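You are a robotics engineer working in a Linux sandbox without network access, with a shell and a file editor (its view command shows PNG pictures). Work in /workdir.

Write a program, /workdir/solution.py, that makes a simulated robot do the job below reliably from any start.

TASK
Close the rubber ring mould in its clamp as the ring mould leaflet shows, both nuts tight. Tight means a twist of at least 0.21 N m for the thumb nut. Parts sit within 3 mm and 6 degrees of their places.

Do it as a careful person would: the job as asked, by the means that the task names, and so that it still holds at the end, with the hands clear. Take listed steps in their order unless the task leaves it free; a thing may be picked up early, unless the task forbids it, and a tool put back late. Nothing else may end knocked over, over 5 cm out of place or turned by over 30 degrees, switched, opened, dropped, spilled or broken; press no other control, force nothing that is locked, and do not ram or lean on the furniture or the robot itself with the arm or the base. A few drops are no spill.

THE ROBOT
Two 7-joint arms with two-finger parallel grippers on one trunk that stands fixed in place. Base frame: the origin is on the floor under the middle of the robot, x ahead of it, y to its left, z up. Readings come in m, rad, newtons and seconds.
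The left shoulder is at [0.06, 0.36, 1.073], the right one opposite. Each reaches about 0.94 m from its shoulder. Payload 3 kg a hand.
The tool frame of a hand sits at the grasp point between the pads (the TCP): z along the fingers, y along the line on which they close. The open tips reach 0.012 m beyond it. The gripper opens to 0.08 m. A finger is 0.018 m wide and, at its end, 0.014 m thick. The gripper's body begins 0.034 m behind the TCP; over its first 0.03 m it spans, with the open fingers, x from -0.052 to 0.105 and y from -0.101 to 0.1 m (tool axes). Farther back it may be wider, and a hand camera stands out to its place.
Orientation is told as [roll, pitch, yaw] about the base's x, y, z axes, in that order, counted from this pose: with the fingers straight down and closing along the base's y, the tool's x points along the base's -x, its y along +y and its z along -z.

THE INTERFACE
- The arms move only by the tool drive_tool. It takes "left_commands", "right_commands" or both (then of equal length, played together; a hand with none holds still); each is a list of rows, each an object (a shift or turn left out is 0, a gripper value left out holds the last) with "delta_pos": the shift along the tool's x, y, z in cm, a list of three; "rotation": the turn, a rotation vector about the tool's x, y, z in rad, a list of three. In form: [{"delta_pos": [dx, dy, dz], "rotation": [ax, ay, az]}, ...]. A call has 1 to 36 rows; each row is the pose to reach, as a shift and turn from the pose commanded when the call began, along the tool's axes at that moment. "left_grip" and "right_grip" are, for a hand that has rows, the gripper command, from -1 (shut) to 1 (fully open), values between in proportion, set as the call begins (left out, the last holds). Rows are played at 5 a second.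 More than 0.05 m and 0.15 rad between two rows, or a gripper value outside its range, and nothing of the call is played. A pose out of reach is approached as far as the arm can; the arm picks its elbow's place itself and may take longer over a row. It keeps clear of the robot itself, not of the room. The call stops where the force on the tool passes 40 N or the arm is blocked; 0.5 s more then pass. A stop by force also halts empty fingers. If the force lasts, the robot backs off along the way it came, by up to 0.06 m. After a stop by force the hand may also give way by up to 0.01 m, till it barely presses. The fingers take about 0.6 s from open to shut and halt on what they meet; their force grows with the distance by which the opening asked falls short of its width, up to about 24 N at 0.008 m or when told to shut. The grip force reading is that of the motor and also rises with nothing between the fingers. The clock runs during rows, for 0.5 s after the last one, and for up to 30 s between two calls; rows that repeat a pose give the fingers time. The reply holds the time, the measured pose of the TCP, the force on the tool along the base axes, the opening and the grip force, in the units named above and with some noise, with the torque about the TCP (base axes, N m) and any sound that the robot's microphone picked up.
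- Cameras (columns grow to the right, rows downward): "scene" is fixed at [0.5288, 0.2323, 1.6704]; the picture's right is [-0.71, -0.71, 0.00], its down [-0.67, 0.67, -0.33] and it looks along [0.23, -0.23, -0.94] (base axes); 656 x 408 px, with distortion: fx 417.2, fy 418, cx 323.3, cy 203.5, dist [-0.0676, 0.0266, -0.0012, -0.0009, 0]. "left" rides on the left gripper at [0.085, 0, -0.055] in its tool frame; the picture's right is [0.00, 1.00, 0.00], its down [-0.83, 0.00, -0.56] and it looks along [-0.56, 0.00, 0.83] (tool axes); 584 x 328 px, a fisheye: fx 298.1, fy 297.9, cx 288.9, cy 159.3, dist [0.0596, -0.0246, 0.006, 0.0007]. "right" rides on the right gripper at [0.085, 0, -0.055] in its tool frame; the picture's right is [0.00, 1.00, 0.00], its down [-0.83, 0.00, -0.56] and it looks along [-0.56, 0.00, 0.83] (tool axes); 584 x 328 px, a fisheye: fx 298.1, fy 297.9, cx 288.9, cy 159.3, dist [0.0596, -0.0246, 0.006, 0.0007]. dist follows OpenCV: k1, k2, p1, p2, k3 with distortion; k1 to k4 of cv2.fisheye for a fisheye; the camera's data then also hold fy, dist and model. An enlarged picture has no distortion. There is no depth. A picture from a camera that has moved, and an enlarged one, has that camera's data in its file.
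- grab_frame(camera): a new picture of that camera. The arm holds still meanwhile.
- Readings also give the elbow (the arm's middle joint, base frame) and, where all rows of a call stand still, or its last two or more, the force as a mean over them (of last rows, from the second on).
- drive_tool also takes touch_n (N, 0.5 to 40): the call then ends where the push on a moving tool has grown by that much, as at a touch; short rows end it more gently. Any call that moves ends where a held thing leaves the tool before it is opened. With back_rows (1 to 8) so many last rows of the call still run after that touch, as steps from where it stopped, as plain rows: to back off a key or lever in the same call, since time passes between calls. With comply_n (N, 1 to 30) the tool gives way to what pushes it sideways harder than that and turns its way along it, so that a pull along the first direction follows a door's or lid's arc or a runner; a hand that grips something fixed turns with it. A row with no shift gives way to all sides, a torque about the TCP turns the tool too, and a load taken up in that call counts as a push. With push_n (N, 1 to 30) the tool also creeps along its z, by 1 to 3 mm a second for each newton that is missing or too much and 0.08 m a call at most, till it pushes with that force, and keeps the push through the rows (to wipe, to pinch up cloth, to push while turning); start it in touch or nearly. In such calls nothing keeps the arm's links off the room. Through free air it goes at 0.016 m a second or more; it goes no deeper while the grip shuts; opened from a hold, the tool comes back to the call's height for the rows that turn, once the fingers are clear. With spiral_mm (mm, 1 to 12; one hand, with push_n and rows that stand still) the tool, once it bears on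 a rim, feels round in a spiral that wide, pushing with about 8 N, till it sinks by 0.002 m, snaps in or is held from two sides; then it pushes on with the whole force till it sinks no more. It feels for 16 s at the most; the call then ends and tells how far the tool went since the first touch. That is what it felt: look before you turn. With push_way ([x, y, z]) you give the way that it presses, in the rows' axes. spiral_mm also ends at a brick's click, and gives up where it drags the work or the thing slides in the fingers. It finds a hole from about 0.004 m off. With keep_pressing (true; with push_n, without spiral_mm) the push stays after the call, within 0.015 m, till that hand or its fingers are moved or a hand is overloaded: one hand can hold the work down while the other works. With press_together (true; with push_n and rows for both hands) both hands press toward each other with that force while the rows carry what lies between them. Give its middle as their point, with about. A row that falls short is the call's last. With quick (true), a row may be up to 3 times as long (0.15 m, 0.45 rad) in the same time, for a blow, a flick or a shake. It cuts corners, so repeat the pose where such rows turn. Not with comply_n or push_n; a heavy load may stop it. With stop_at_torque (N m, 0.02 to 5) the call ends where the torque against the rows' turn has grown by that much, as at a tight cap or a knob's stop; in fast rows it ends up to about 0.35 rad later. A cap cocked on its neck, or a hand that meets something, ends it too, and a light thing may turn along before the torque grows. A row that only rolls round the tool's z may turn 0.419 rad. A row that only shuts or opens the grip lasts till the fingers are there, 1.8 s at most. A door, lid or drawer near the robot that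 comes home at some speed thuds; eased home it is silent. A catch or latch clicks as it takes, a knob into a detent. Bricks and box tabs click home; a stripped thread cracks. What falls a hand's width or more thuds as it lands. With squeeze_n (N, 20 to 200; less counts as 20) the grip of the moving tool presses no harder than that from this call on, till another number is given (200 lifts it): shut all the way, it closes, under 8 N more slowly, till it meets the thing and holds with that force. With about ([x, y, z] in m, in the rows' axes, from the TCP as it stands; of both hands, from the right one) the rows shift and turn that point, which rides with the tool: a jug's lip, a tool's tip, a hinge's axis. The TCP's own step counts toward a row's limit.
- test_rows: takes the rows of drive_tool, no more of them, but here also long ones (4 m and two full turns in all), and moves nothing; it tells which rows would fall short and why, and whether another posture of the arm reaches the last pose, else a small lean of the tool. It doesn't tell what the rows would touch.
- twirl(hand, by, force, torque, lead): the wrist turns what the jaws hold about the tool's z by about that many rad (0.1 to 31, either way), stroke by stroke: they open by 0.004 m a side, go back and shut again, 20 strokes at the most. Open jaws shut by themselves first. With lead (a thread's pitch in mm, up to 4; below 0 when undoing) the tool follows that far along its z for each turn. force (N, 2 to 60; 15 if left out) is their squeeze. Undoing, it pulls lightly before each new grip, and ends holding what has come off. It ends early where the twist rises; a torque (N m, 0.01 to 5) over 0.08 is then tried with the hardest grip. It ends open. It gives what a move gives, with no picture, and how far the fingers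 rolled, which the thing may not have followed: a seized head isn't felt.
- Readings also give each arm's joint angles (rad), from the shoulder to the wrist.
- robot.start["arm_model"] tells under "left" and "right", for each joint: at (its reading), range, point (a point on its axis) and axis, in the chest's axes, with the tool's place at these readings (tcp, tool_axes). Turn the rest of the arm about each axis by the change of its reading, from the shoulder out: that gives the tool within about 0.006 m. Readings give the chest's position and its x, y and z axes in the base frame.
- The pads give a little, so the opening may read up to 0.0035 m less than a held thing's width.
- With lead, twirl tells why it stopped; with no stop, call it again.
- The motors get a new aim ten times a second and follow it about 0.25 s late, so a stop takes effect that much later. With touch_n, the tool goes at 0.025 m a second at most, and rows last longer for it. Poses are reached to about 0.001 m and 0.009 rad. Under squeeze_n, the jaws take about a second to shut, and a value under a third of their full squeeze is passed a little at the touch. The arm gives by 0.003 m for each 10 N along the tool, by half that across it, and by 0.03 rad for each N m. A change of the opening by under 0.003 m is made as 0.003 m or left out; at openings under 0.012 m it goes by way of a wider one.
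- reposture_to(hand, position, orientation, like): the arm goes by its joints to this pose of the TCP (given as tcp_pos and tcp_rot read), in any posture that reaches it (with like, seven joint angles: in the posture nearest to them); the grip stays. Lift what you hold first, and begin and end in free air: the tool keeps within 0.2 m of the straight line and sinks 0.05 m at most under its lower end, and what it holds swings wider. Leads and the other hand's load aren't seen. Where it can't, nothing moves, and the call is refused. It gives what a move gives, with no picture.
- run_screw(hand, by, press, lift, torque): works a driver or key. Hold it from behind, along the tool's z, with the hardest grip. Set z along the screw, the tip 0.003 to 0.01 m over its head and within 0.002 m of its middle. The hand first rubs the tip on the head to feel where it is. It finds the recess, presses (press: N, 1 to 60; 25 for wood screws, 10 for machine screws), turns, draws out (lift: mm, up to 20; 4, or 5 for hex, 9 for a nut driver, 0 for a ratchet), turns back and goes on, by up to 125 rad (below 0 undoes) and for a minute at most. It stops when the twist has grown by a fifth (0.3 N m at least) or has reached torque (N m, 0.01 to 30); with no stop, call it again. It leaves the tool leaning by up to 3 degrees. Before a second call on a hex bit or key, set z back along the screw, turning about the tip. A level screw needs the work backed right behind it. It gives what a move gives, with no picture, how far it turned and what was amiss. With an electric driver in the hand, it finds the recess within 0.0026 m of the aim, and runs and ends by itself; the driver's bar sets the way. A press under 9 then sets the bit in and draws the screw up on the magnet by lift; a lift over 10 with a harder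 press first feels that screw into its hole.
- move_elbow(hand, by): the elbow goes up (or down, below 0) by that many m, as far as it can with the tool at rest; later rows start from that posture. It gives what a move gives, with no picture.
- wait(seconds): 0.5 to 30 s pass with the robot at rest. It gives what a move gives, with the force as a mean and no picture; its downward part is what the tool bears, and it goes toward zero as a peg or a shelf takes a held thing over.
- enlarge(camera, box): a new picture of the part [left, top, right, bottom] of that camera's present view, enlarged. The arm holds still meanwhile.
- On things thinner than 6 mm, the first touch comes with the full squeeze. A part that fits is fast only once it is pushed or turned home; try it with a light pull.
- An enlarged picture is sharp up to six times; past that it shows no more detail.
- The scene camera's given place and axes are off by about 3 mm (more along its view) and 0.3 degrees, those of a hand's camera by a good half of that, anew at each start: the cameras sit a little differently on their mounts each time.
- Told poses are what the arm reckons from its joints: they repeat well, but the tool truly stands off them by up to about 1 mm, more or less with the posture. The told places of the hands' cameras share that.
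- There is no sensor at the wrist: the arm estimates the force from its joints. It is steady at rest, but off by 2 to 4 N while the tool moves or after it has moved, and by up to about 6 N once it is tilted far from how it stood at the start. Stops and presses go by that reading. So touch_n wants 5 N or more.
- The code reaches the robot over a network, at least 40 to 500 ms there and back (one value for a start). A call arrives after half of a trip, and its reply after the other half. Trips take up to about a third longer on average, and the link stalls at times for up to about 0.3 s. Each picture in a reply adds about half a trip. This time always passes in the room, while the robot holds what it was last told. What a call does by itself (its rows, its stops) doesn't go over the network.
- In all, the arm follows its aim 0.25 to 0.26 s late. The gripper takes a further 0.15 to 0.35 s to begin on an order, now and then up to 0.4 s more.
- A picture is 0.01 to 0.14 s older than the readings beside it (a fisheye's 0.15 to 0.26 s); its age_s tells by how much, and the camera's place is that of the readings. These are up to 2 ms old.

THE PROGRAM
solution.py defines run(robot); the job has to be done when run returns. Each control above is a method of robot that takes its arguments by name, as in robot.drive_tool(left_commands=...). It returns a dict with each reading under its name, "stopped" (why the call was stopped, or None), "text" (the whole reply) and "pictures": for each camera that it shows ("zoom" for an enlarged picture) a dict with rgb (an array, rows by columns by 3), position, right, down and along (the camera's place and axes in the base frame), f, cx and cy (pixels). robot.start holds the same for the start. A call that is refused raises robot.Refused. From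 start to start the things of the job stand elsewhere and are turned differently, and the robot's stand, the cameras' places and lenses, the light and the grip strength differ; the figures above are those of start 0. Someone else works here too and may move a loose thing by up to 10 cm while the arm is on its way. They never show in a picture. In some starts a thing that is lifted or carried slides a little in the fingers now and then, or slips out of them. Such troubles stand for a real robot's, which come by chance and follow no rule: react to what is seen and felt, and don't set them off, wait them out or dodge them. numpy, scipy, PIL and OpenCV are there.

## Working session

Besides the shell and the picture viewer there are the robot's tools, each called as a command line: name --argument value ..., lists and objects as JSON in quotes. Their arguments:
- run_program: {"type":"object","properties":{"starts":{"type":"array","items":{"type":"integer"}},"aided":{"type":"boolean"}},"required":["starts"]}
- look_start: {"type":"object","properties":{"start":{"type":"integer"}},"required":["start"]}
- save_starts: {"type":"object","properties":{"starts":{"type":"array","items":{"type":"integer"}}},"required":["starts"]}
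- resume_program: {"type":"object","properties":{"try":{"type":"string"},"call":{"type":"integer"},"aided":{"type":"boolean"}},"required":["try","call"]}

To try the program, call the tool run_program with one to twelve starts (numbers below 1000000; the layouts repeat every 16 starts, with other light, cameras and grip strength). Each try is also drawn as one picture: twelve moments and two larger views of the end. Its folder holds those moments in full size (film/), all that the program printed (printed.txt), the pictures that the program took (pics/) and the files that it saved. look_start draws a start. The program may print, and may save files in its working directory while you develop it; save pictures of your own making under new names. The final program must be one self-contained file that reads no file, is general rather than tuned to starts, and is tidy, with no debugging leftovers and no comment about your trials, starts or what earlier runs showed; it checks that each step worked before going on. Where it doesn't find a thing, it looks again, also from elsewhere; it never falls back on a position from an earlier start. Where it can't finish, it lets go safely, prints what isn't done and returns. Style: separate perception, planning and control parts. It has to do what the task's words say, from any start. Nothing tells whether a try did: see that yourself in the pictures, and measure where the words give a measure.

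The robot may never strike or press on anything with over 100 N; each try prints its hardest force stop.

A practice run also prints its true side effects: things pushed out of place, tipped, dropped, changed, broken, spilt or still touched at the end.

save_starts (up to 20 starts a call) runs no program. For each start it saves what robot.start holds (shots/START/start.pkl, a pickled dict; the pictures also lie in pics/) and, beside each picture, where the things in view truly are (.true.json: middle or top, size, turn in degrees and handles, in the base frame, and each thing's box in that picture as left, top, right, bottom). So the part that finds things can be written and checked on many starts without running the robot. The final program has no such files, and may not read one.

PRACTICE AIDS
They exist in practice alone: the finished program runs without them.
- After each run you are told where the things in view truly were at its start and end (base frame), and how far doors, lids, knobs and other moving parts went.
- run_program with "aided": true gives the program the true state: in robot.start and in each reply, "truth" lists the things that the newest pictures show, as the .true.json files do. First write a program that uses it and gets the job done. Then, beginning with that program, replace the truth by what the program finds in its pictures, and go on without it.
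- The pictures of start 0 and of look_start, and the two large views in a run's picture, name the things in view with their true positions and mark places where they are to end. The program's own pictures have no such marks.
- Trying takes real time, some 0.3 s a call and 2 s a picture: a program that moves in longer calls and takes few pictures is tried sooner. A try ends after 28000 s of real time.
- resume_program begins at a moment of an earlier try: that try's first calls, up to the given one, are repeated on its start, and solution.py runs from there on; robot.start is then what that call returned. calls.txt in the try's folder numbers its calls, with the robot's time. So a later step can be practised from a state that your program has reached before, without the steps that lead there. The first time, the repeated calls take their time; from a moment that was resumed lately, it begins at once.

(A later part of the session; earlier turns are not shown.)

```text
truly, at the start (base frame, m): mould clamp middle [0.743, -0.032, 0.776], turned 165.0 degrees; yellow mould half middle [0.675, 0.309, 0.748], turned -71.0 degrees; pink mould half middle [0.706, 0.101, 0.748], turned 86.0 degrees; pressure plate middle [0.568, 0.151, 0.744], turned -78.0 degrees; slim brass core middle [0.747, 0.318, 0.751], turned -178.0 degrees; stout brass core middle [0.902, 0.154, 0.751], turned 166.0 degrees; brass sprue bush middle [0.642, 0.185, 0.757], turned -60.0 degrees; thumb nut middle [0.75, 0.214, 0.747], turned 41.0 degrees; thumb nut middle [0.6, -0.105, 0.747], turned 52.0 degrees; black case middle [0.68, 0.41, 0.749], turned -94.0 degrees; white card box right front ear middle [0.633, 0.492, 0.741], turned to -0.0 degrees (shut 90.0, open 0.0)
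truly, at the end (base frame, m): mould clamp middle [0.683, -0.034, 0.776], turned 166.0 degrees; yellow mould half middle [0.683, -0.034, 0.76], turned 166.0 degrees; pink mould half middle [0.682, -0.034, 0.776], turned 167.0 degrees; pressure plate middle [0.683, -0.034, 0.788], turned -14.0 degrees; slim brass core middle [0.699, -0.038, 0.771], turned -177.0 degrees; stout brass core middle [0.667, -0.031, 0.771], turned -161.0 degrees; brass sprue bush middle [0.687, -0.017, 0.789], turned -59.0 degrees; thumb nut middle [0.629, -0.02, 0.799], turned -40.0 degrees; thumb nut middle [0.737, -0.048, 0.799], turned 49.0 degrees; white card box inner wall middle [0.586, 0.6, 0.741], turned to 0.0 degrees (shut 90.0, open 0.0); white card box wall top middle [0.61, 0.6, 0.741], turned to -0.0 degrees (shut 90.0, open 0.0); white card box right front ear middle [0.633, 0.492, 0.741], turned to -0.0 degrees (shut 90.0, open 0.0); white card box front wall middle [0.635, 0.6, 0.741], turned to -0.0 degrees (shut 90.0, open 0.0)
truly, parts that move: white card box right front ear turns from 90 (shut) to 0 (open) degrees: -0 at the start, -0 to -0 on the way, -0 at the end; white card box inner wall turns from 90 (shut) to 0 (open) degrees: 0 at the start, 0 to 0 on the way, 0 at the end; white card box wall top turns from 90 (shut) to 0 (open) degrees: -0 at the start, -0 to -0 on the way, -0 at the end; white card box front wall turns from 90 (shut) to 0 (open) degrees: -0 at the start, -0 to -0 on the way, -0 at the end; white card box right side turns from 90 (shut) to 0 (open) degrees: 0 at the start, 0 to 0 on the way, 0 at the end; white card box right back ear turns from 90 (shut) to 0 (open) degrees: 0 at the start, 0 to 0 on the way, 0 at the end; white card box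 right lid wing turns from 90 (shut) to 0 (open) degrees: 0 at the start, 0 to 0 on the way, 0 at the end
298 The mould is closed and both nuts are tight.

start 54: the program ran to its end; ended at 1631 s after 455 calls; force stops 1, the hardest at 40 N; side effects: mould bush is still touched; picture: runs/025_start54/film.png
truly, at the start (base frame, m): mould clamp middle [0.759, -0.02, 0.776], turned -164.0 degrees; yellow mould half middle [0.795, -0.171, 0.748], turned -78.0 degrees; pink mould half middle [0.602, -0.073, 0.748], turned 81.0 degrees; pressure plate middle [0.513, -0.064, 0.744], turned 102.0 degrees; slim brass core middle [0.578, 0.089, 0.751], turned 96.0 degrees; stout brass core middle [0.642, 0.057, 0.751], turned 145.0 degrees; brass sprue bush middle [0.87, 0.13, 0.757], turned -90.0 degrees; thumb nut middle [0.711, -0.238, 0.747], turned -47.0 degrees; thumb nut middle [0.545, -0.212, 0.747], turned -30.0 degrees; black case middle [0.63, 0.26, 0.749], turned -94.0 degrees; white card box right front ear middle [0.583, 0.342, 0.741], turned to -0.0 degrees (shut 90.0, open 0.0); white card box right side middle [0.668, 0.342, 0.741], turned to 0.0 degrees (shut 90.0, open 0.0); orange case middle [0.72, 0.255, 0.749], turned -82.0 degrees; white card box inner wall middle [0.536, 0.45, 0.741], turned to 0.0 degrees (shut 90.0, open 0.0); white card box wall top middle [0.56, 0.45, 0.741], turned to -0.0 degrees (shut 90.0, open 0.0); white card box front wall middle [0.585, 0.45, 0.741], turned to -0.0 degrees (shut 90.0, open 0.0)
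truly, at the end (base frame, m): mould clamp middle [0.718, -0.039, 0.776], turned -115.0 degrees; yellow mould half middle [0.719, -0.038, 0.76], turned -115.0 degrees; pink mould half middle [0.72, -0.038, 0.776], turned -115.0 degrees; pressure plate middle [0.719, -0.038, 0.788], turned 65.0 degrees; slim brass core middle [0.726, -0.023, 0.771], turned 99.0 degrees; stout brass core middle [0.713, -0.053, 0.771], turned 9.0 degrees; brass sprue bush middle [0.87, 0.127, 0.858], turned -89.0 degrees; thumb nut middle [0.742, 0.012, 0.799], turned -117.0 degrees; thumb nut middle [0.694, -0.089, 0.799], turned -107.0 degrees; bush block middle [0.77, 0.09, 0.75], turned -90.0 degrees; ring mould leaflet middle [1.027, -0.025, 0.873], turned -100.0 degrees; orange case middle [0.72, 0.255, 0.749], turned -82.0 degrees; white card box right lid wing middle [0.832, 0.352, 0.741], turned to 0.0 degrees (shut 90.0, open 0.0); white card box right back ear middle [0.751, 0.342, 0.741], turned to 0.0 degrees (shut 90.0, open 0.0); black case middle [0.63, 0.26, 0.749], turned -94.0 degrees; white card box right side middle [0.668, 0.342, 0.741], turned to 0.0 degrees (shut 90.0, open 0.0)
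truly, parts that move: white card box right front ear turns from 90 (shut) to 0 (open) degrees: -0 at the start, -0 to -0 on the way, -0 at the end; white card box right side turns from 90 (shut) to 0 (open) degrees: 0 at the start, 0 to 0 on the way, 0 at the end; white card box inner wall turns from 90 (shut) to 0 (open) degrees: 0 at the start, 0 to 0 on the way, 0 at the end; white card box wall top turns from 90 (shut) to 0 (open) degrees: -0 at the start, -0 to -0 on the way, -0 at the end; white card box front wall turns from 90 (shut) to 0 (open) degrees: -0 at the start, -0 to -0 on the way, -0 at the end; white card box left front ear turns from 90 (shut) to 0 (open) degrees: -0 at the start, -0 to -0 on the way, -0 at the end; white card box right back ear turns from 90 (shut) to 0 (open) degrees: 0 at the start, 0 to 0 on the way, 0 at the end; white card box right lid wing turns from 90 (shut) to 0 (open) degrees: 0 at the start, 0 to 0 on the way, 0 at the end
46 Set back: the part slipped out of the fingers.
66 Set back: the part slipped out of the fingers.
109 Set back: the part slipped out of the fingers.
122 Planning anew: the stout core lies otherwise than was planned for.
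229 Set back: the part slipped out of the fingers.
250 Set back: the part slipped out of the fingers.
408 Set back: the sprue bush has shifted in the fingers.
414 Set back: the left arm fell short of a pose.
418 Set back: the left arm fell short of a pose.
422 Set back: the left arm fell short of a pose.
426 Set back: the left arm fell short of a pose.
430 Set back: the left arm fell short of a pose.
434 Set back: the left arm fell short of a pose.
438 Set back: the left arm fell short of a pose.
442 Set back: the left arm fell short of a pose.
446 Set back: the left arm fell short of a pose.
450 Set back: the left arm fell short of a pose.
454 Set back: the left arm fell short of a pose.
455 Not done: the sprue bush is not in its place.

start 55: the program ran to its end; ended at 1125 s after 459 calls; force stops 1, the hardest at 276 N; side effects: none; picture: runs/025_start55/film.png
truly, at the start (base frame, m): mould clamp middle [0.688, 0.02, 0.776], turned -165.0 degrees; yellow mould half middle [0.543, -0.004, 0.748], turned 15.0 degrees; pink mould half middle [0.62, -0.116, 0.748], turned -41.0 degrees; pressure plate middle [0.475, 0.147, 0.744], turned -81.0 degrees; slim brass core middle [0.458, 0.262, 0.751], turned -91.0 degrees; stout brass core middle [0.543, -0.119, 0.751], turned 146.0 degrees; brass sprue bush middle [0.71, 0.204, 0.757], turned 140.0 degrees; thumb nut middle [0.471, -0.136, 0.747], turned -5.0 degrees; thumb nut middle [0.745, -0.182, 0.747], turned 157.0 degrees; orange case middle [0.62, 0.305, 0.749], turned -82.0 degrees; bush block middle [0.67, 0.14, 0.75], turned -90.0 degrees; black case middle [0.53, 0.31, 0.749], turned -94.0 degrees; white card box right side middle [0.568, 0.392, 0.741], turned to 0.0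 degrees (shut 90.0, open 0.0); white card box right back ear middle [0.651, 0.392, 0.741], turned to 0.0 degrees (shut 90.0, open 0.0); white card box right front ear middle [0.483, 0.392, 0.741], turned to -0.0 degrees (shut 90.0, open 0.0); white card box right lid wing middle [0.732, 0.402, 0.741], turned to 0.0 degrees (shut 90.0, open 0.0)
truly, at the end (base frame, m): mould clamp middle [0.674, 0.022, 0.776], turned -164.0 degrees; yellow mould half middle [0.674, 0.023, 0.76], turned -164.0 degrees; pink mould half middle [0.674, 0.024, 0.776], turned -164.0 degrees; pressure plate middle [0.673, 0.021, 0.788], turned -164.0 degrees; slim brass core middle [0.691, 0.028, 0.771], turned -85.0 degrees; stout brass core middle [0.659, 0.019, 0.771], turned 149.0 degrees; brass sprue bush middle [0.71, 0.204, 0.757], turned 140.0 degrees; thumb nut middle [0.471, -0.136, 0.747], turned -5.0 degrees; thumb nut middle [0.745, -0.182, 0.747], turned 157.0 degrees; white card box inner wall middle [0.436, 0.5, 0.741], turned to 0.0 degrees (shut 90.0, open 0.0); white card box wall top middle [0.46, 0.5, 0.741], turned to -0.0 degrees (shut 90.0, open 0.0); white card box front wall middle [0.485, 0.5, 0.741], turned to -0.0 degrees (shut 90.0, open 0.0); white card box right front ear middle [0.483, 0.392, 0.741], turned to -0.0 degrees (shut 90.0, open 0.0); white card box left front ear middle [0.483, 0.608, 0.741], turned to -0.0 degrees (shut 90.0, open 0.0); white card box middle [0.568, 0.5, 0.741], turned -90.0 degrees; white card box right side middle [0.568, 0.392, 0.741], turned to 0.0 degrees (shut 90.0, open 0.0)
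truly, parts that move: white card box right side turns from 90 (shut) to 0 (open) degrees: 0 at the start, 0 to 0 on the way, 0 at the end; white card box right back ear turns from 90 (shut) to 0 (open) degrees: 0 at the start, 0 to 0 on the way, 0 at the end; white card box right front ear turns from 90 (shut) to 0 (open) degrees: -0 at the start, -0 to -0 on the way, -0 at the end; white card box right lid wing turns from 90 (shut) to 0 (open) degrees: 0 at the start, 0 to 0 on the way, 0 at the end; white card box inner wall turns from 90 (shut) to 0 (open) degrees: 0 at the start, 0 to 0 on the way, 0 at the end; white card box wall top turns from 90 (shut) to 0 (open) degrees: -0 at the start, -0 to -0 on the way, -0 at the end; white card box front wall turns from 90 (shut) to 0 (open) degrees: -0 at the start, -0 to -0 on the way, -0 at the end; white card box left front ear turns from 90 (shut) to 0 (open) degrees: -0 at the start, -0 to -0 on the way, -0 at the end
26 Set back: the views of the pink mould half do not agree.
172 Set back: the part slipped out of the fingers.
198 Set back: the pressure plate cannot be brought to its place.
224 Set back: the pressure plate cannot be brought to its place.
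248 Set back: the pressure plate cannot be brought to its place.
274 Set back: the pressure plate cannot be brought to its place.
298 Set back: the pressure plate cannot be brought to its place.
308 Set back: the pressure plate cannot be brought to its place.
334 Set back: the pressure plate cannot be brought to its place.
358 Set back: the pressure plate cannot be brought to its place.
384 Set back: the pressure plate cannot be brought to its place.
408 Set back: the pressure plate cannot be brought to its place.
434 Set back: the pressure plate cannot be brought to its place.
458 Set back: the pressure plate cannot be brought to its place.
459 Not done: the pressure plate is not in its place; the thumb nut is not in its place; the thumb nut is not in its place; the sprue bush is not in its place; the nuts are not tight.

start 56: the program ran to its end; ended at 896 s after 289 calls; force stops 0; side effects: none; picture: runs/025_start56/film.png
truly, at the start (base frame, m): mould clamp middle [0.567, 0.009, 0.776], turned -114.0 degrees; yellow mould half middle [0.711, 0.236, 0.748], turned -19.0 degrees; pink mould half middle [0.714, -0.097, 0.748], turned -52.0 degrees; pressure plate middle [0.414, 0.083, 0.744], turned 80.0 degrees; slim brass core middle [0.707, 0.05, 0.751], turned -46.0 degrees; stout brass core middle [0.462, -0.139, 0.751], turned 25.0 degrees; brass sprue bush middle [0.637, -0.117, 0.757], turned -92.0 degrees; thumb nut middle [0.417, -0.087, 0.747], turned 27.0 degrees; thumb nut middle [0.575, -0.171, 0.747], turned -150.0 degrees; bush block middle [0.67, 0.14, 0.75], turned -90.0 degrees; black case middle [0.53, 0.31, 0.749], turned -94.0 degrees; orange case middle [0.62, 0.305, 0.749], turned -82.0 degrees; white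 card box right side middle [0.568, 0.392, 0.741], turned to 0.0 degrees (shut 90.0, open 0.0); white card box right front ear middle [0.483, 0.392, 0.741], turned to -0.0 degrees (shut 90.0, open 0.0); white card box right back ear middle [0.651, 0.392, 0.741], turned to 0.0 degrees (shut 90.0, open 0.0); ring mould leaflet middle [0.887, 0.107, 0.873], turned -92.0 degrees
truly, at the end (base frame, m): mould clamp middle [0.567, 0.009, 0.776], turned -113.0 degrees; yellow mould half middle [0.568, 0.009, 0.76], turned -113.0 degrees; pink mould half middle [0.568, 0.01, 0.776], turned -113.0 degrees; pressure plate middle [0.566, 0.009, 0.788], turned 67.0 degrees; slim brass core middle [0.574, 0.025, 0.771], turned -11.0 degrees; stout brass core middle [0.561, -0.005, 0.771], turned 32.0 degrees; brass sprue bush middle [0.637, -0.117, 0.757], turned -92.0 degrees; thumb nut middle [0.589, 0.061, 0.8], turned 178.0 degrees; thumb nut middle [0.545, -0.042, 0.801], turned -129.0 degrees; bush block middle [0.67, 0.14, 0.75], turned -90.0 degrees; white card box inner wall middle [0.436, 0.5, 0.741], turned to 0.0 degrees (shut 90.0, open 0.0); white card box wall top middle [0.46, 0.5, 0.741], turned to -0.0 degrees (shut 90.0, open 0.0); white card box front wall middle [0.485, 0.5, 0.741], turned to -0.0 degrees (shut 90.0, open 0.0); black case middle [0.53, 0.31, 0.749], turned -94.0 degrees; white card box right front ear middle [0.483, 0.392, 0.741], turned to -0.0 degrees (shut 90.0, open 0.0); white card box left front ear middle [0.483, 0.608, 0.741], turned to -0.0 degrees (shut 90.0, open 0.0)
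truly, parts that move: white card box right side turns from 90 (shut) to 0 (open) degrees: 0 at the start, 0 to 0 on the way, 0 at the end; white card box right front ear turns from 90 (shut) to 0 (open) degrees: -0 at the start, -0 to -0 on the way, -0 at the end; white card box right back ear turns from 90 (shut) to 0 (open) degrees: 0 at the start, 0 to 0 on the way, 0 at the end; white card box inner wall turns from 90 (shut) to 0 (open) degrees: 0 at the start, 0 to 0 on the way, 0 at the end; white card box wall top turns from 90 (shut) to 0 (open) degrees: -0 at the start, -0 to -0 on the way, -0 at the end; white card box front wall turns from 90 (shut) to 0 (open) degrees: -0 at the start, -0 to -0 on the way, -0 at the end; white card box left front ear turns from 90 (shut) to 0 (open) degrees: -0 at the start, -0 to -0 on the way, -0 at the end; white card box right lid wing turns from 90 (shut) to 0 (open) degrees: 0 at the start, 0 to 0 on the way, 0 at the end
46 Set back: the part slipped out of the fingers.
60 Set back: the yellow mould half is not where it was.
120 Set back: the part slipped out of the fingers.
250 Set back: the right arm fell short of a pose.
253 Set back: the right arm fell short of a pose.
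256 Set back: the right arm fell short of a pose.
259 Set back: the right arm fell short of a pose.
262 Set back: the right arm fell short of a pose.
265 Set back: the right arm fell short of a pose.
268 Set back: the right arm fell short of a pose.
271 Set back: the right arm fell short of a pose.
274 Set back: the right arm fell short of a pose.
277 Set back: the right arm fell short of a pose.
280 Set back: the right arm fell short of a pose.
283 Set back: the right arm fell short of a pose.
286 Set back: the right arm fell short of a pose.
289 Set back: the right arm fell short of a pose.
289 Not done: the sprue bush is not in its place; the nuts are not tight.

start 58: the program ran to its end; ended at 1688 s after 484 calls; force stops 4, the hardest at 40 N; side effects: none; picture: runs/025_start58/film.png
truly, at the start (base frame, m): mould clamp middle [0.636, 0.106, 0.776], turned -84.0 degrees; yellow mould half middle [0.503, 0.242, 0.748], turned 140.0 degrees; pink mould half middle [0.743, 0.002, 0.748], turned -79.0 degrees; pressure plate middle [0.534, 0.029, 0.744], turned 90.0 degrees; slim brass core middle [0.478, -0.056, 0.751], turned -135.0 degrees; stout brass core middle [0.597, 0.277, 0.751], turned -164.0 degrees; brass sprue bush middle [0.803, 0.242, 0.757], turned -175.0 degrees; thumb nut middle [0.516, 0.157, 0.747], turned 70.0 degrees; thumb nut middle [0.65, -0.017, 0.747], turned -163.0 degrees; black case middle [0.58, 0.41, 0.749], turned -94.0 degrees; bush block middle [0.72, 0.24, 0.75], turned -90.0 degrees; orange case middle [0.67, 0.405, 0.749], turned -82.0 degrees; white card box right front ear middle [0.533, 0.492, 0.741], turned to -0.0 degrees (shut 90.0, open 0.0); white card box right side middle [0.618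, 0.492, 0.741], turned to 0.0 degrees (shut 90.0, open 0.0); white card box right back ear middle [0.701, 0.492, 0.741], turned to 0.0 degrees (shut 90.0, open 0.0)
truly, at the end (base frame, m): mould clamp middle [0.62, 0.111, 0.776], turned -89.0 degrees; yellow mould half middle [0.62, 0.11, 0.76], turned -88.0 degrees; pink mould half middle [0.619, 0.111, 0.776], turned -87.0 degrees; pressure plate middle [0.62, 0.11, 0.788], turned 91.0 degrees; slim brass core middle [0.619, 0.128, 0.771], turned -121.0 degrees; stout brass core middle [0.621, 0.095, 0.771], turned -160.0 degrees; brass sprue bush middle [0.603, 0.11, 0.791], turned -165.0 degrees; thumb nut middle [0.621, 0.055, 0.799], turned -32.0 degrees; thumb nut middle [0.619, 0.167, 0.799], turned 153.0 degrees; white card box inner wall middle [0.486, 0.6, 0.741], turned to 0.0 degrees (shut 90.0, open 0.0); white card box right front ear middle [0.533, 0.492, 0.741], turned to -0.0 degrees (shut 90.0, open 0.0); white card box wall top middle [0.51, 0.6, 0.741], turned to -0.0 degrees (shut 90.0, open 0.0); white card box front wall middle [0.535, 0.6, 0.741], turned to -0.0 degrees (shut 90.0, open 0.0); black case middle [0.58, 0.41, 0.749], turned -94.0 degrees; white card box right side middle [0.618, 0.492, 0.741], turned to 0.0 degrees (shut 90.0, open 0.0); white card box left front ear middle [0.533, 0.708, 0.741], turned to -0.0 degrees (shut 90.0, open 0.0)
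truly, parts that move: white card box right front ear turns from 90 (shut) to 0 (open) degrees: -0 at the start, -0 to -0 on the way, -0 at the end; white card box right side turns from 90 (shut) to 0 (open) degrees: 0 at the start, 0 to 0 on the way, 0 at the end; white card box right back ear turns from 90 (shut) to 0 (open) degrees: 0 at the start, 0 to 0 on the way, 0 at the end; white card box inner wall turns from 90 (shut) to 0 (open) degrees: 0 at the start, 0 to 0 on the way, 0 at the end; white card box wall top turns from 90 (shut) to 0 (open) degrees: -0 at the start, -0 to -0 on the way, -0 at the end; white card box front wall turns from 90 (shut) to 0 (open) degrees: -0 at the start, -0 to -0 on the way, -0 at the end; white card box left front ear turns from 90 (shut) to 0 (open) degrees: -0 at the start, -0 to -0 on the way, -0 at the end; white card box right lid wing turns from 90 (shut) to 0 (open) degrees: 0 at the start, 0 to 0 on the way, 0 at the end
332 Set back: the sprue bush does not go home.
335 Set back: the part slipped out of the fingers.
352 Set back: the part slipped out of the fingers.
444 Set back: the sprue bush does not go home.
484 The mould is closed and both nuts are tight.

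start 59: the program ran to its end; ended at 1042 s after 286 calls; force stops 1, the hardest at 54 N; side effects: none; picture: runs/025_start59/film.png
truly, at the start (base frame, m): mould clamp middle [0.683, -0.018, 0.776], turned -99.0 degrees; yellow mould half middle [0.725, 0.226, 0.748], turned -105.0 degrees; pink mould half middle [0.76, -0.159, 0.748], turned -155.0 degrees; pressure plate middle [0.501, 0.021, 0.744], turned -76.0 degrees; slim brass core middle [0.571, 0.056, 0.751], turned -108.0 degrees; stout brass core middle [0.615, 0.206, 0.751], turned 99.0 degrees; brass sprue bush middle [0.513, -0.034, 0.757], turned -54.0 degrees; thumb nut middle [0.509, -0.197, 0.747], turned 155.0 degrees; thumb nut middle [0.586, -0.044, 0.747], turned 154.0 degrees; black case middle [0.58, 0.31, 0.749], turned -94.0 degrees; white card box right front ear middle [0.533, 0.392, 0.741], turned to -0.0 degrees (shut 90.0, open 0.0); orange case middle [0.67, 0.305, 0.749], turned -82.0 degrees; white card box right side middle [0.618, 0.392, 0.741], turned to 0.0 degrees (shut 90.0, open 0.0); bush block middle [0.72, 0.14, 0.75], turned -90.0 degrees; white card box right back ear middle [0.701, 0.392, 0.741], turned to 0.0 degrees (shut 90.0, open 0.0); white card box inner wall middle [0.486, 0.5, 0.741], turned to 0.0 degrees (shut 90.0, open 0.0)
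truly, at the end (base frame, m): mould clamp middle [0.681, -0.019, 0.776], turned -99.0 degrees; yellow mould half middle [0.682, -0.019, 0.76], turned -99.0 degrees; pink mould half middle [0.682, -0.019, 0.776], turned -101.0 degrees; pressure plate middle [0.682, -0.018, 0.788], turned -99.0 degrees; slim brass core middle [0.685, -0.002, 0.771], turned -112.0 degrees; stout brass core middle [0.679, -0.035, 0.771], turned 105.0 degrees; brass sprue bush middle [0.665, -0.016, 0.789], turned -46.0 degrees; thumb nut middle [0.672, -0.074, 0.799], turned 100.0 degrees; thumb nut middle [0.69, 0.037, 0.799], turned 137.0 degrees; white card box inner wall middle [0.486, 0.5, 0.741], turned to 0.0 degrees (shut 90.0, open 0.0); white card box wall top middle [0.51, 0.5, 0.741], turned to -0.0 degrees (shut 90.0, open 0.0); white card box front wall middle [0.535, 0.5, 0.741], turned to -0.0 degrees (shut 90.0, open 0.0); white card box right front ear middle [0.533, 0.392, 0.741], turned to -0.0 degrees (shut 90.0, open 0.0); white card box left front ear middle [0.533, 0.608, 0.741], turned to -0.0 degrees (shut 90.0, open 0.0); white card box middle [0.618, 0.5, 0.741], turned -90.0 degrees; white card box right side middle [0.618, 0.392, 0.741], turned to 0.0 degrees (shut 90.0, open 0.0)
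truly, parts that move: white card box right front ear turns from 90 (shut) to 0 (open) degrees: -0 at the start, -0 to -0 on the way, -0 at the end; white card box right side turns from 90 (shut) to 0 (open) degrees: 0 at the start, 0 to 0 on the way, 0 at the end; white card box right back ear turns from 90 (shut) to 0 (open) degrees: 0 at the start, 0 to 0 on the way, 0 at the end; white card box inner wall turns from 90 (shut) to 0 (open) degrees: 0 at the start, 0 to 0 on the way, 0 at the end; white card box wall top turns from 90 (shut) to 0 (open) degrees: -0 at the start, -0 to -0 on the way, -0 at the end; white card box front wall turns from 90 (shut) to 0 (open) degrees: -0 at the start, -0 to -0 on the way, -0 at the end; white card box left front ear turns from 90 (shut) to 0 (open) degrees: -0 at the start, -0 to -0 on the way, -0 at the end; white card box right lid wing turns from 90 (shut) to 0 (open) degrees: 0 at the start, 0 to 0 on the way, 0 at the end
286 The mould is closed and both nuts are tight.

start 61: the program ran to its end; ended at 945 s after 423 calls; force stops 0; side effects: none; picture: runs/025_start61/film.png
truly, at the start (base frame, m): mould clamp middle [0.695, 0.005, 0.776], turned -99.0 degrees; yellow mould half middle [0.746, 0.225, 0.748], turned -159.0 degrees; pink mould half middle [0.792, -0.131, 0.748], turned -94.0 degrees; pressure plate middle [0.516, 0.187, 0.744], turned 107.0 degrees; slim brass core middle [0.615, 0.149, 0.751], turned -56.0 degrees; stout brass core middle [0.527, -0.107, 0.751], turned -22.0 degrees; brass sprue bush middle [0.711, 0.153, 0.757], turned 134.0 degrees; thumb nut middle [0.817, -0.029, 0.747], turned 23.0 degrees; thumb nut middle [0.573, -0.001, 0.747], turned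 -131.0 degrees; black case middle [0.63, 0.31, 0.749], turned -94.0 degrees; white card box right front ear middle [0.583, 0.392, 0.741], turned to -0.0 degrees (shut 90.0, open 0.0); white card box right side middle [0.668, 0.392, 0.741], turned to 0.0 degrees (shut 90.0, open 0.0); orange case middle [0.72, 0.305, 0.749], turned -82.0 degrees; white card box inner wall middle [0.536, 0.5, 0.741], turned to 0.0 degrees (shut 90.0, open 0.0); white card box wall top middle [0.56, 0.5, 0.741], turned to -0.0 degrees (shut 90.0, open 0.0); white card box front wall middle [0.585, 0.5, 0.741], turned to -0.0 degrees (shut 90.0, open 0.0)
truly, at the end (base frame, m): mould clamp middle [0.695, 0.005, 0.776], turned -99.0 degrees; yellow mould half middle [0.696, 0.004, 0.76], turned -99.0 degrees; pink mould half middle [0.696, 0.005, 0.776], turned -99.0 degrees; pressure plate middle [0.696, 0.005, 0.788], turned 81.0 degrees; slim brass core middle [0.699, 0.022, 0.771], turned -44.0 degrees; stout brass core middle [0.694, -0.011, 0.771], turned -18.0 degrees; brass sprue bush middle [0.711, 0.153, 0.757], turned 134.0 degrees; thumb nut middle [0.817, -0.029, 0.747], turned 23.0 degrees; thumb nut middle [0.687, -0.051, 0.807], turned -129.0 degrees; white card box inner wall middle [0.536, 0.5, 0.741], turned to 0.0 degrees (shut 90.0, open 0.0); white card box wall top middle [0.56, 0.5, 0.741], turned to -0.0 degrees (shut 90.0, open 0.0); white card box front wall middle [0.585, 0.5, 0.741], turned to -0.0 degrees (shut 90.0, open 0.0); white card box right front ear middle [0.583, 0.392, 0.741], turned to -0.0 degrees (shut 90.0, open 0.0); white card box left front ear middle [0.583, 0.608, 0.741], turned to -0.0 degrees (shut 90.0, open 0.0); white card box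 middle [0.668, 0.5, 0.741], turned -90.0 degrees
truly, parts that move: white card box right front ear turns from 90 (shut) to 0 (open) degrees: -0 at the start, -0 to -0 on the way, -0 at the end; white card box right side turns from 90 (shut) to 0 (open) degrees: 0 at the start, 0 to 0 on the way, 0 at the end; white card box inner wall turns from 90 (shut) to 0 (open) degrees: 0 at the start, 0 to 0 on the way, 0 at the end; white card box wall top turns from 90 (shut) to 0 (open) degrees: -0 at the start, -0 to -0 on the way, -0 at the end; white card box front wall turns from 90 (shut) to 0 (open) degrees: -0 at the start, -0 to -0 on the way, -0 at the end; white card box left front ear turns from 90 (shut) to 0 (open) degrees: -0 at the start, -0 to -0 on the way, -0 at the end; white card box right back ear turns from 90 (shut) to 0 (open) degrees: 0 at the start, 0 to 0 on the way, 0 at the end; white card box right lid wing turns from 90 (shut) to 0 (open) degrees: 0 at the start, 0 to 0 on the way, 0 at the end
166 Set back: the thumb nut was not found.
195 Set back: the thumb nut cannot be brought to its place.
221 Set back: the thumb nut was not found.
248 Set back: the thumb nut was not found.
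259 Set back: the thumb nut cannot be brought to its place.
270 Set back: the thumb nut cannot be brought to its place.
296 Set back: the thumb nut was not found.
324 Set back: the thumb nut was not found.
335 Set back: the thumb nut cannot be brought to its place.
361 Set back: the thumb nut was not found.
373 Set back: the thumb nut cannot be brought to its place.
383 Set back: the thumb nut cannot be brought to its place.
393 Set back: the thumb nut cannot be brought to its place.
421 Set back: the thumb nut was not found.
423 Not done: the thumb nut is not in its place; the sprue bush is not in its place; the nuts are not tight.

start 62: the program ran to its end; ended at 974 s after 275 calls; force stops 0; side effects: none; picture: runs/025_start62/film.png
truly, at the start (base frame, m): mould clamp middle [0.63, -0.084, 0.776], turned -90.0 degrees; yellow mould half middle [0.559, 0.101, 0.748], turned 46.0 degrees; pink mould half middle [0.694, -0.223, 0.748], turned -54.0 degrees; pressure plate middle [0.472, -0.291, 0.744], turned 8.0 degrees; slim brass core middle [0.71, -0.025, 0.751], turned -26.0 degrees; stout brass core middle [0.766, -0.081, 0.751], turned -162.0 degrees; brass sprue bush middle [0.434, 0.136, 0.757], turned -38.0 degrees; thumb nut middle [0.513, -0.054, 0.747], turned -27.0 degrees; thumb nut middle [0.514, -0.142, 0.747], turned 94.0 degrees; orange case middle [0.62, 0.205, 0.749], turned -82.0 degrees; black case middle [0.53, 0.21, 0.749], turned -94.0 degrees; white card box right side middle [0.568, 0.292, 0.741], turned to 0.0 degrees (shut 90.0, open 0.0); white card box right back ear middle [0.651, 0.292, 0.741], turned to 0.0 degrees (shut 90.0, open 0.0); bush block middle [0.67, 0.04, 0.75], turned -90.0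 degrees; white card box right front ear middle [0.483, 0.292, 0.741], turned to -0.0 degrees (shut 90.0, open 0.0); white card box right lid wing middle [0.732, 0.302, 0.741], turned to 0.0 degrees (shut 90.0, open 0.0)
truly, at the end (base frame, m): mould clamp middle [0.627, -0.084, 0.776], turned -91.0 degrees; yellow mould half middle [0.627, -0.085, 0.76], turned -91.0 degrees; pink mould half middle [0.627, -0.085, 0.776], turned -91.0 degrees; pressure plate middle [0.627, -0.085, 0.788], turned 90.0 degrees; slim brass core middle [0.628, -0.068, 0.771], turned 15.0 degrees; stout brass core middle [0.627, -0.101, 0.771], turned -133.0 degrees; brass sprue bush middle [0.61, -0.085, 0.789], turned -35.0 degrees; thumb nut middle [0.628, -0.028, 0.799], turned -86.0 degrees; thumb nut middle [0.626, -0.14, 0.799], turned 45.0 degrees; white card box left front ear middle [0.483, 0.508, 0.741], turned to -0.0 degrees (shut 90.0, open 0.0); white card box inner wall middle [0.436, 0.4, 0.741], turned to 0.0 degrees (shut 90.0, open 0.0); white card box wall top middle [0.46, 0.4, 0.741], turned to -0.0 degrees (shut 90.0, open 0.0); white card box front wall middle [0.485, 0.4, 0.741], turned to -0.0 degrees (shut 90.0, open 0.0); red case middle [0.53, 0.59, 0.749], turned -85.0 degrees; white card box left side middle [0.568, 0.508, 0.741], turned to 0.0 degrees (shut 90.0, open 0.0); white card box middle [0.568, 0.4, 0.741], turned -90.0 degrees
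truly, parts that move: white card box right side turns from 90 (shut) to 0 (open) degrees: 0 at the start, 0 to 0 on the way, 0 at the end; white card box right back ear turns from 90 (shut) to 0 (open) degrees: 0 at the start, 0 to 0 on the way, 0 at the end; white card box right front ear turns from 90 (shut) to 0 (open) degrees: -0 at the start, -0 to -0 on the way, -0 at the end; white card box right lid wing turns from 90 (shut) to 0 (open) degrees: 0 at the start, 0 to 0 on the way, 0 at the end; white card box left front ear turns from 90 (shut) to 0 (open) degrees: -0 at the start, -0 to -0 on the way, -0 at the end; white card box inner wall turns from 90 (shut) to 0 (open) degrees: 0 at the start, 0 to 0 on the way, 0 at the end; white card box wall top turns from 90 (shut) to 0 (open) degrees: -0 at the start, -0 to -0 on the way, -0 at the end; white card box front wall turns from 90 (shut) to 0 (open) degrees: -0 at the start, -0 to -0 on the way, -0 at the end
275 The mould is closed and both nuts are tight.

start 63: the program ran to its end; ended at 1178 s after 329 calls; force stops 0; side effects: none; picture: runs/025_start63/film.png
truly, at the start (base frame, m): mould clamp middle [0.801, -0.061, 0.776], turned 52.0 degrees; yellow mould half middle [0.626, 0.181, 0.748], turned 99.0 degrees; pink mould half middle [0.695, -0.216, 0.748], turned -60.0 degrees; pressure plate middle [0.666, -0.065, 0.744], turned -96.0 degrees; slim brass core middle [0.793, 0.178, 0.751], turned 157.0 degrees; stout brass core middle [0.577, 0.042, 0.751], turned 163.0 degrees; brass sprue bush middle [0.875, 0.102, 0.757], turned 117.0 degrees; thumb nut middle [0.589, -0.032, 0.747], turned 140.0 degrees; thumb nut middle [0.654, 0.086, 0.747], turned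 113.0 degrees; black case middle [0.68, 0.26, 0.749], turned -94.0 degrees; white card box right front ear middle [0.633, 0.342, 0.741], turned to -0.0 degrees (shut 90.0, open 0.0); orange case middle [0.77, 0.255, 0.749], turned -82.0 degrees; white card box right side middle [0.718, 0.342, 0.741], turned to 0.0 degrees (shut 90.0, open 0.0); white card box inner wall middle [0.586, 0.45, 0.741], turned to 0.0 degrees (shut 90.0, open 0.0); white card box wall top middle [0.61, 0.45, 0.741], turned to -0.0 degrees (shut 90.0, open 0.0); white card box front wall middle [0.635, 0.45, 0.741], turned to -0.0 degrees (shut 90.0, open 0.0)
truly, at the end (base frame, m): mould clamp middle [0.755, -0.09, 0.776], turned 82.0 degrees; yellow mould half middle [0.755, -0.09, 0.76], turned 82.0 degrees; pink mould half middle [0.756, -0.09, 0.776], turned 82.0 degrees; pressure plate middle [0.755, -0.09, 0.788], turned -98.0 degrees; slim brass core middle [0.753, -0.106, 0.771], turned 164.0 degrees; stout brass core middle [0.758, -0.074, 0.771], turned 170.0 degrees; brass sprue bush middle [0.772, -0.092, 0.789], turned 126.0 degrees; thumb nut middle [0.747, -0.145, 0.799], turned 115.0 degrees; thumb nut middle [0.763, -0.035, 0.799], turned 38.0 degrees; white card box inner wall middle [0.586, 0.45, 0.741], turned to 0.0 degrees (shut 90.0, open 0.0); white card box wall top middle [0.61, 0.45, 0.741], turned to -0.0 degrees (shut 90.0, open 0.0); white card box left front ear middle [0.633, 0.558, 0.741], turned to -0.0 degrees (shut 90.0, open 0.0); white card box front wall middle [0.635, 0.45, 0.741], turned to -0.0 degrees (shut 90.0, open 0.0); white card box right front ear middle [0.633, 0.342, 0.741], turned to -0.0 degrees (shut 90.0, open 0.0)
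truly, parts that move: white card box right front ear turns from 90 (shut) to 0 (open) degrees: -0 at the start, -0 to -0 on the way, -0 at the end; white card box right side turns from 90 (shut) to 0 (open) degrees: 0 at the start, 0 to 0 on the way, 0 at the end; white card box inner wall turns from 90 (shut) to 0 (open) degrees: 0 at the start, 0 to 0 on the way, 0 at the end; white card box wall top turns from 90 (shut) to 0 (open) degrees: -0 at the start, -0 to -0 on the way, -0 at the end; white card box front wall turns from 90 (shut) to 0 (open) degrees: -0 at the start, -0 to -0 on the way, -0 at the end; white card box left front ear turns from 90 (shut) to 0 (open) degrees: -0 at the start, -0 to -0 on the way, -0 at the end; white card box right back ear turns from 90 (shut) to 0 (open) degrees: 0 at the start, 0 to 0 on the way, 0 at the end; white card box right lid wing turns from 90 (shut) to 0 (open) degrees: 0 at the start, 0 to 0 on the way, 0 at the end
43 Set back: the part slipped out of the fingers.
329 The mould is closed and both nuts are tight.
```

```bash
cd /workdir; ls; wc -l src/*.py; ls runs | tail -20; cat lg.sh ev.sh mv.sh pk.sh
```

```text
__pycache__
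build.sh
dev_collect.py
dev_hook.py
dev_survey.py
dims.py
dims2.py
dl.py
ed.py
ev.sh
exp.sh
explib.py
fv.py
grid.py
lg.sh
mont.py
mv.sh
pics
pk.sh
resume.py
runs
shots
solution.py
src
start0
sv.py
v
    23 src/00_head.py
   185 src/10_geometry.py
   136 src/20_shapes.py
   238 src/30_fit.py
   186 src/35_find.py
   233 src/38_scene.py
    74 src/45_arm.py
   378 src/47_plan.py
    51 src/48_views.py
   173 src/50_hand.py
   397 src/60_job.py
  2074 total
022_start33
022_start37
022_start40
022_start41
022_start43
022_start44
023_start43
024_start43
025_start50
025_start51
025_start52
025_start53
025_start54
025_start55
025_start56
025_start58
025_start59
025_start61
025_start62
025_start63
#!/bin/bash
# usage: lg.sh run from-call [to-call]
awk -v a=$2 -v b=${3:-9999} '$1+0>=a && $1+0<=b && $1 ~ /^[0-9]+$/ || /Trouble|Lost|Error/' runs/$1/log.txt | sed "s/drive_tool //;s/ mould half//;s/'//g;s/  */ /g" | cut -c1-${W:-200}
#!/bin/bash
# usage: ev.sh run [from] [to]
W=400 ./lg.sh $1 ${2:-0} ${3:-9999} | sed -E "s/stops so far: [0-9]+, the hardest at [0-9]+ N//" | grep -E "carry_out|IDENT|TABLE|repost|PRINT|NUT|twirl|spiral|drag|Error|survey -> \[[a-z]" | sed -E 's/hand: (right|left), //;s/, lead: 1.25//;s/F=[^|]*//;s/\(press, \[[^]]*\], /(/;s/\(thumb, \[([^,]*),[^]]*\], /(\1 /g;s/the twist at the wrist rose to the torque asked for/ROSE/;s/np.float64//;s/fingers rolled//;s/ n=0//' | cut -c1-${W:-150}
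#!/bin/bash
W=300 ./lg.sh $1 $2 $3 | grep -v -E "grip: 1.0| fit " | sed -E 's/Mz=[^ ]* //;s/j3=[^|]*//;s/stopped in row//;s/\((left|right) hand\)//;s/stops so far: [0-9]+, the hardest at [0-9]+ N//' | cut -c1-${W:-150}
#!/bin/bash
W=400 ./lg.sh $1 ${2:-0} | grep -E "carry_out|PEEK|IDENT|INPLACE|PRINT|Error|repost|survey ->|TABLE|MOUNT" | sed -E 's/np.float64//g;s/array//g;s/, \(\[0.72, 0.14, 0.75\], 0\)//;s/\{hand.*\}//;s/F=.*j3/j3/' | cut -c1-${C:-130}
```

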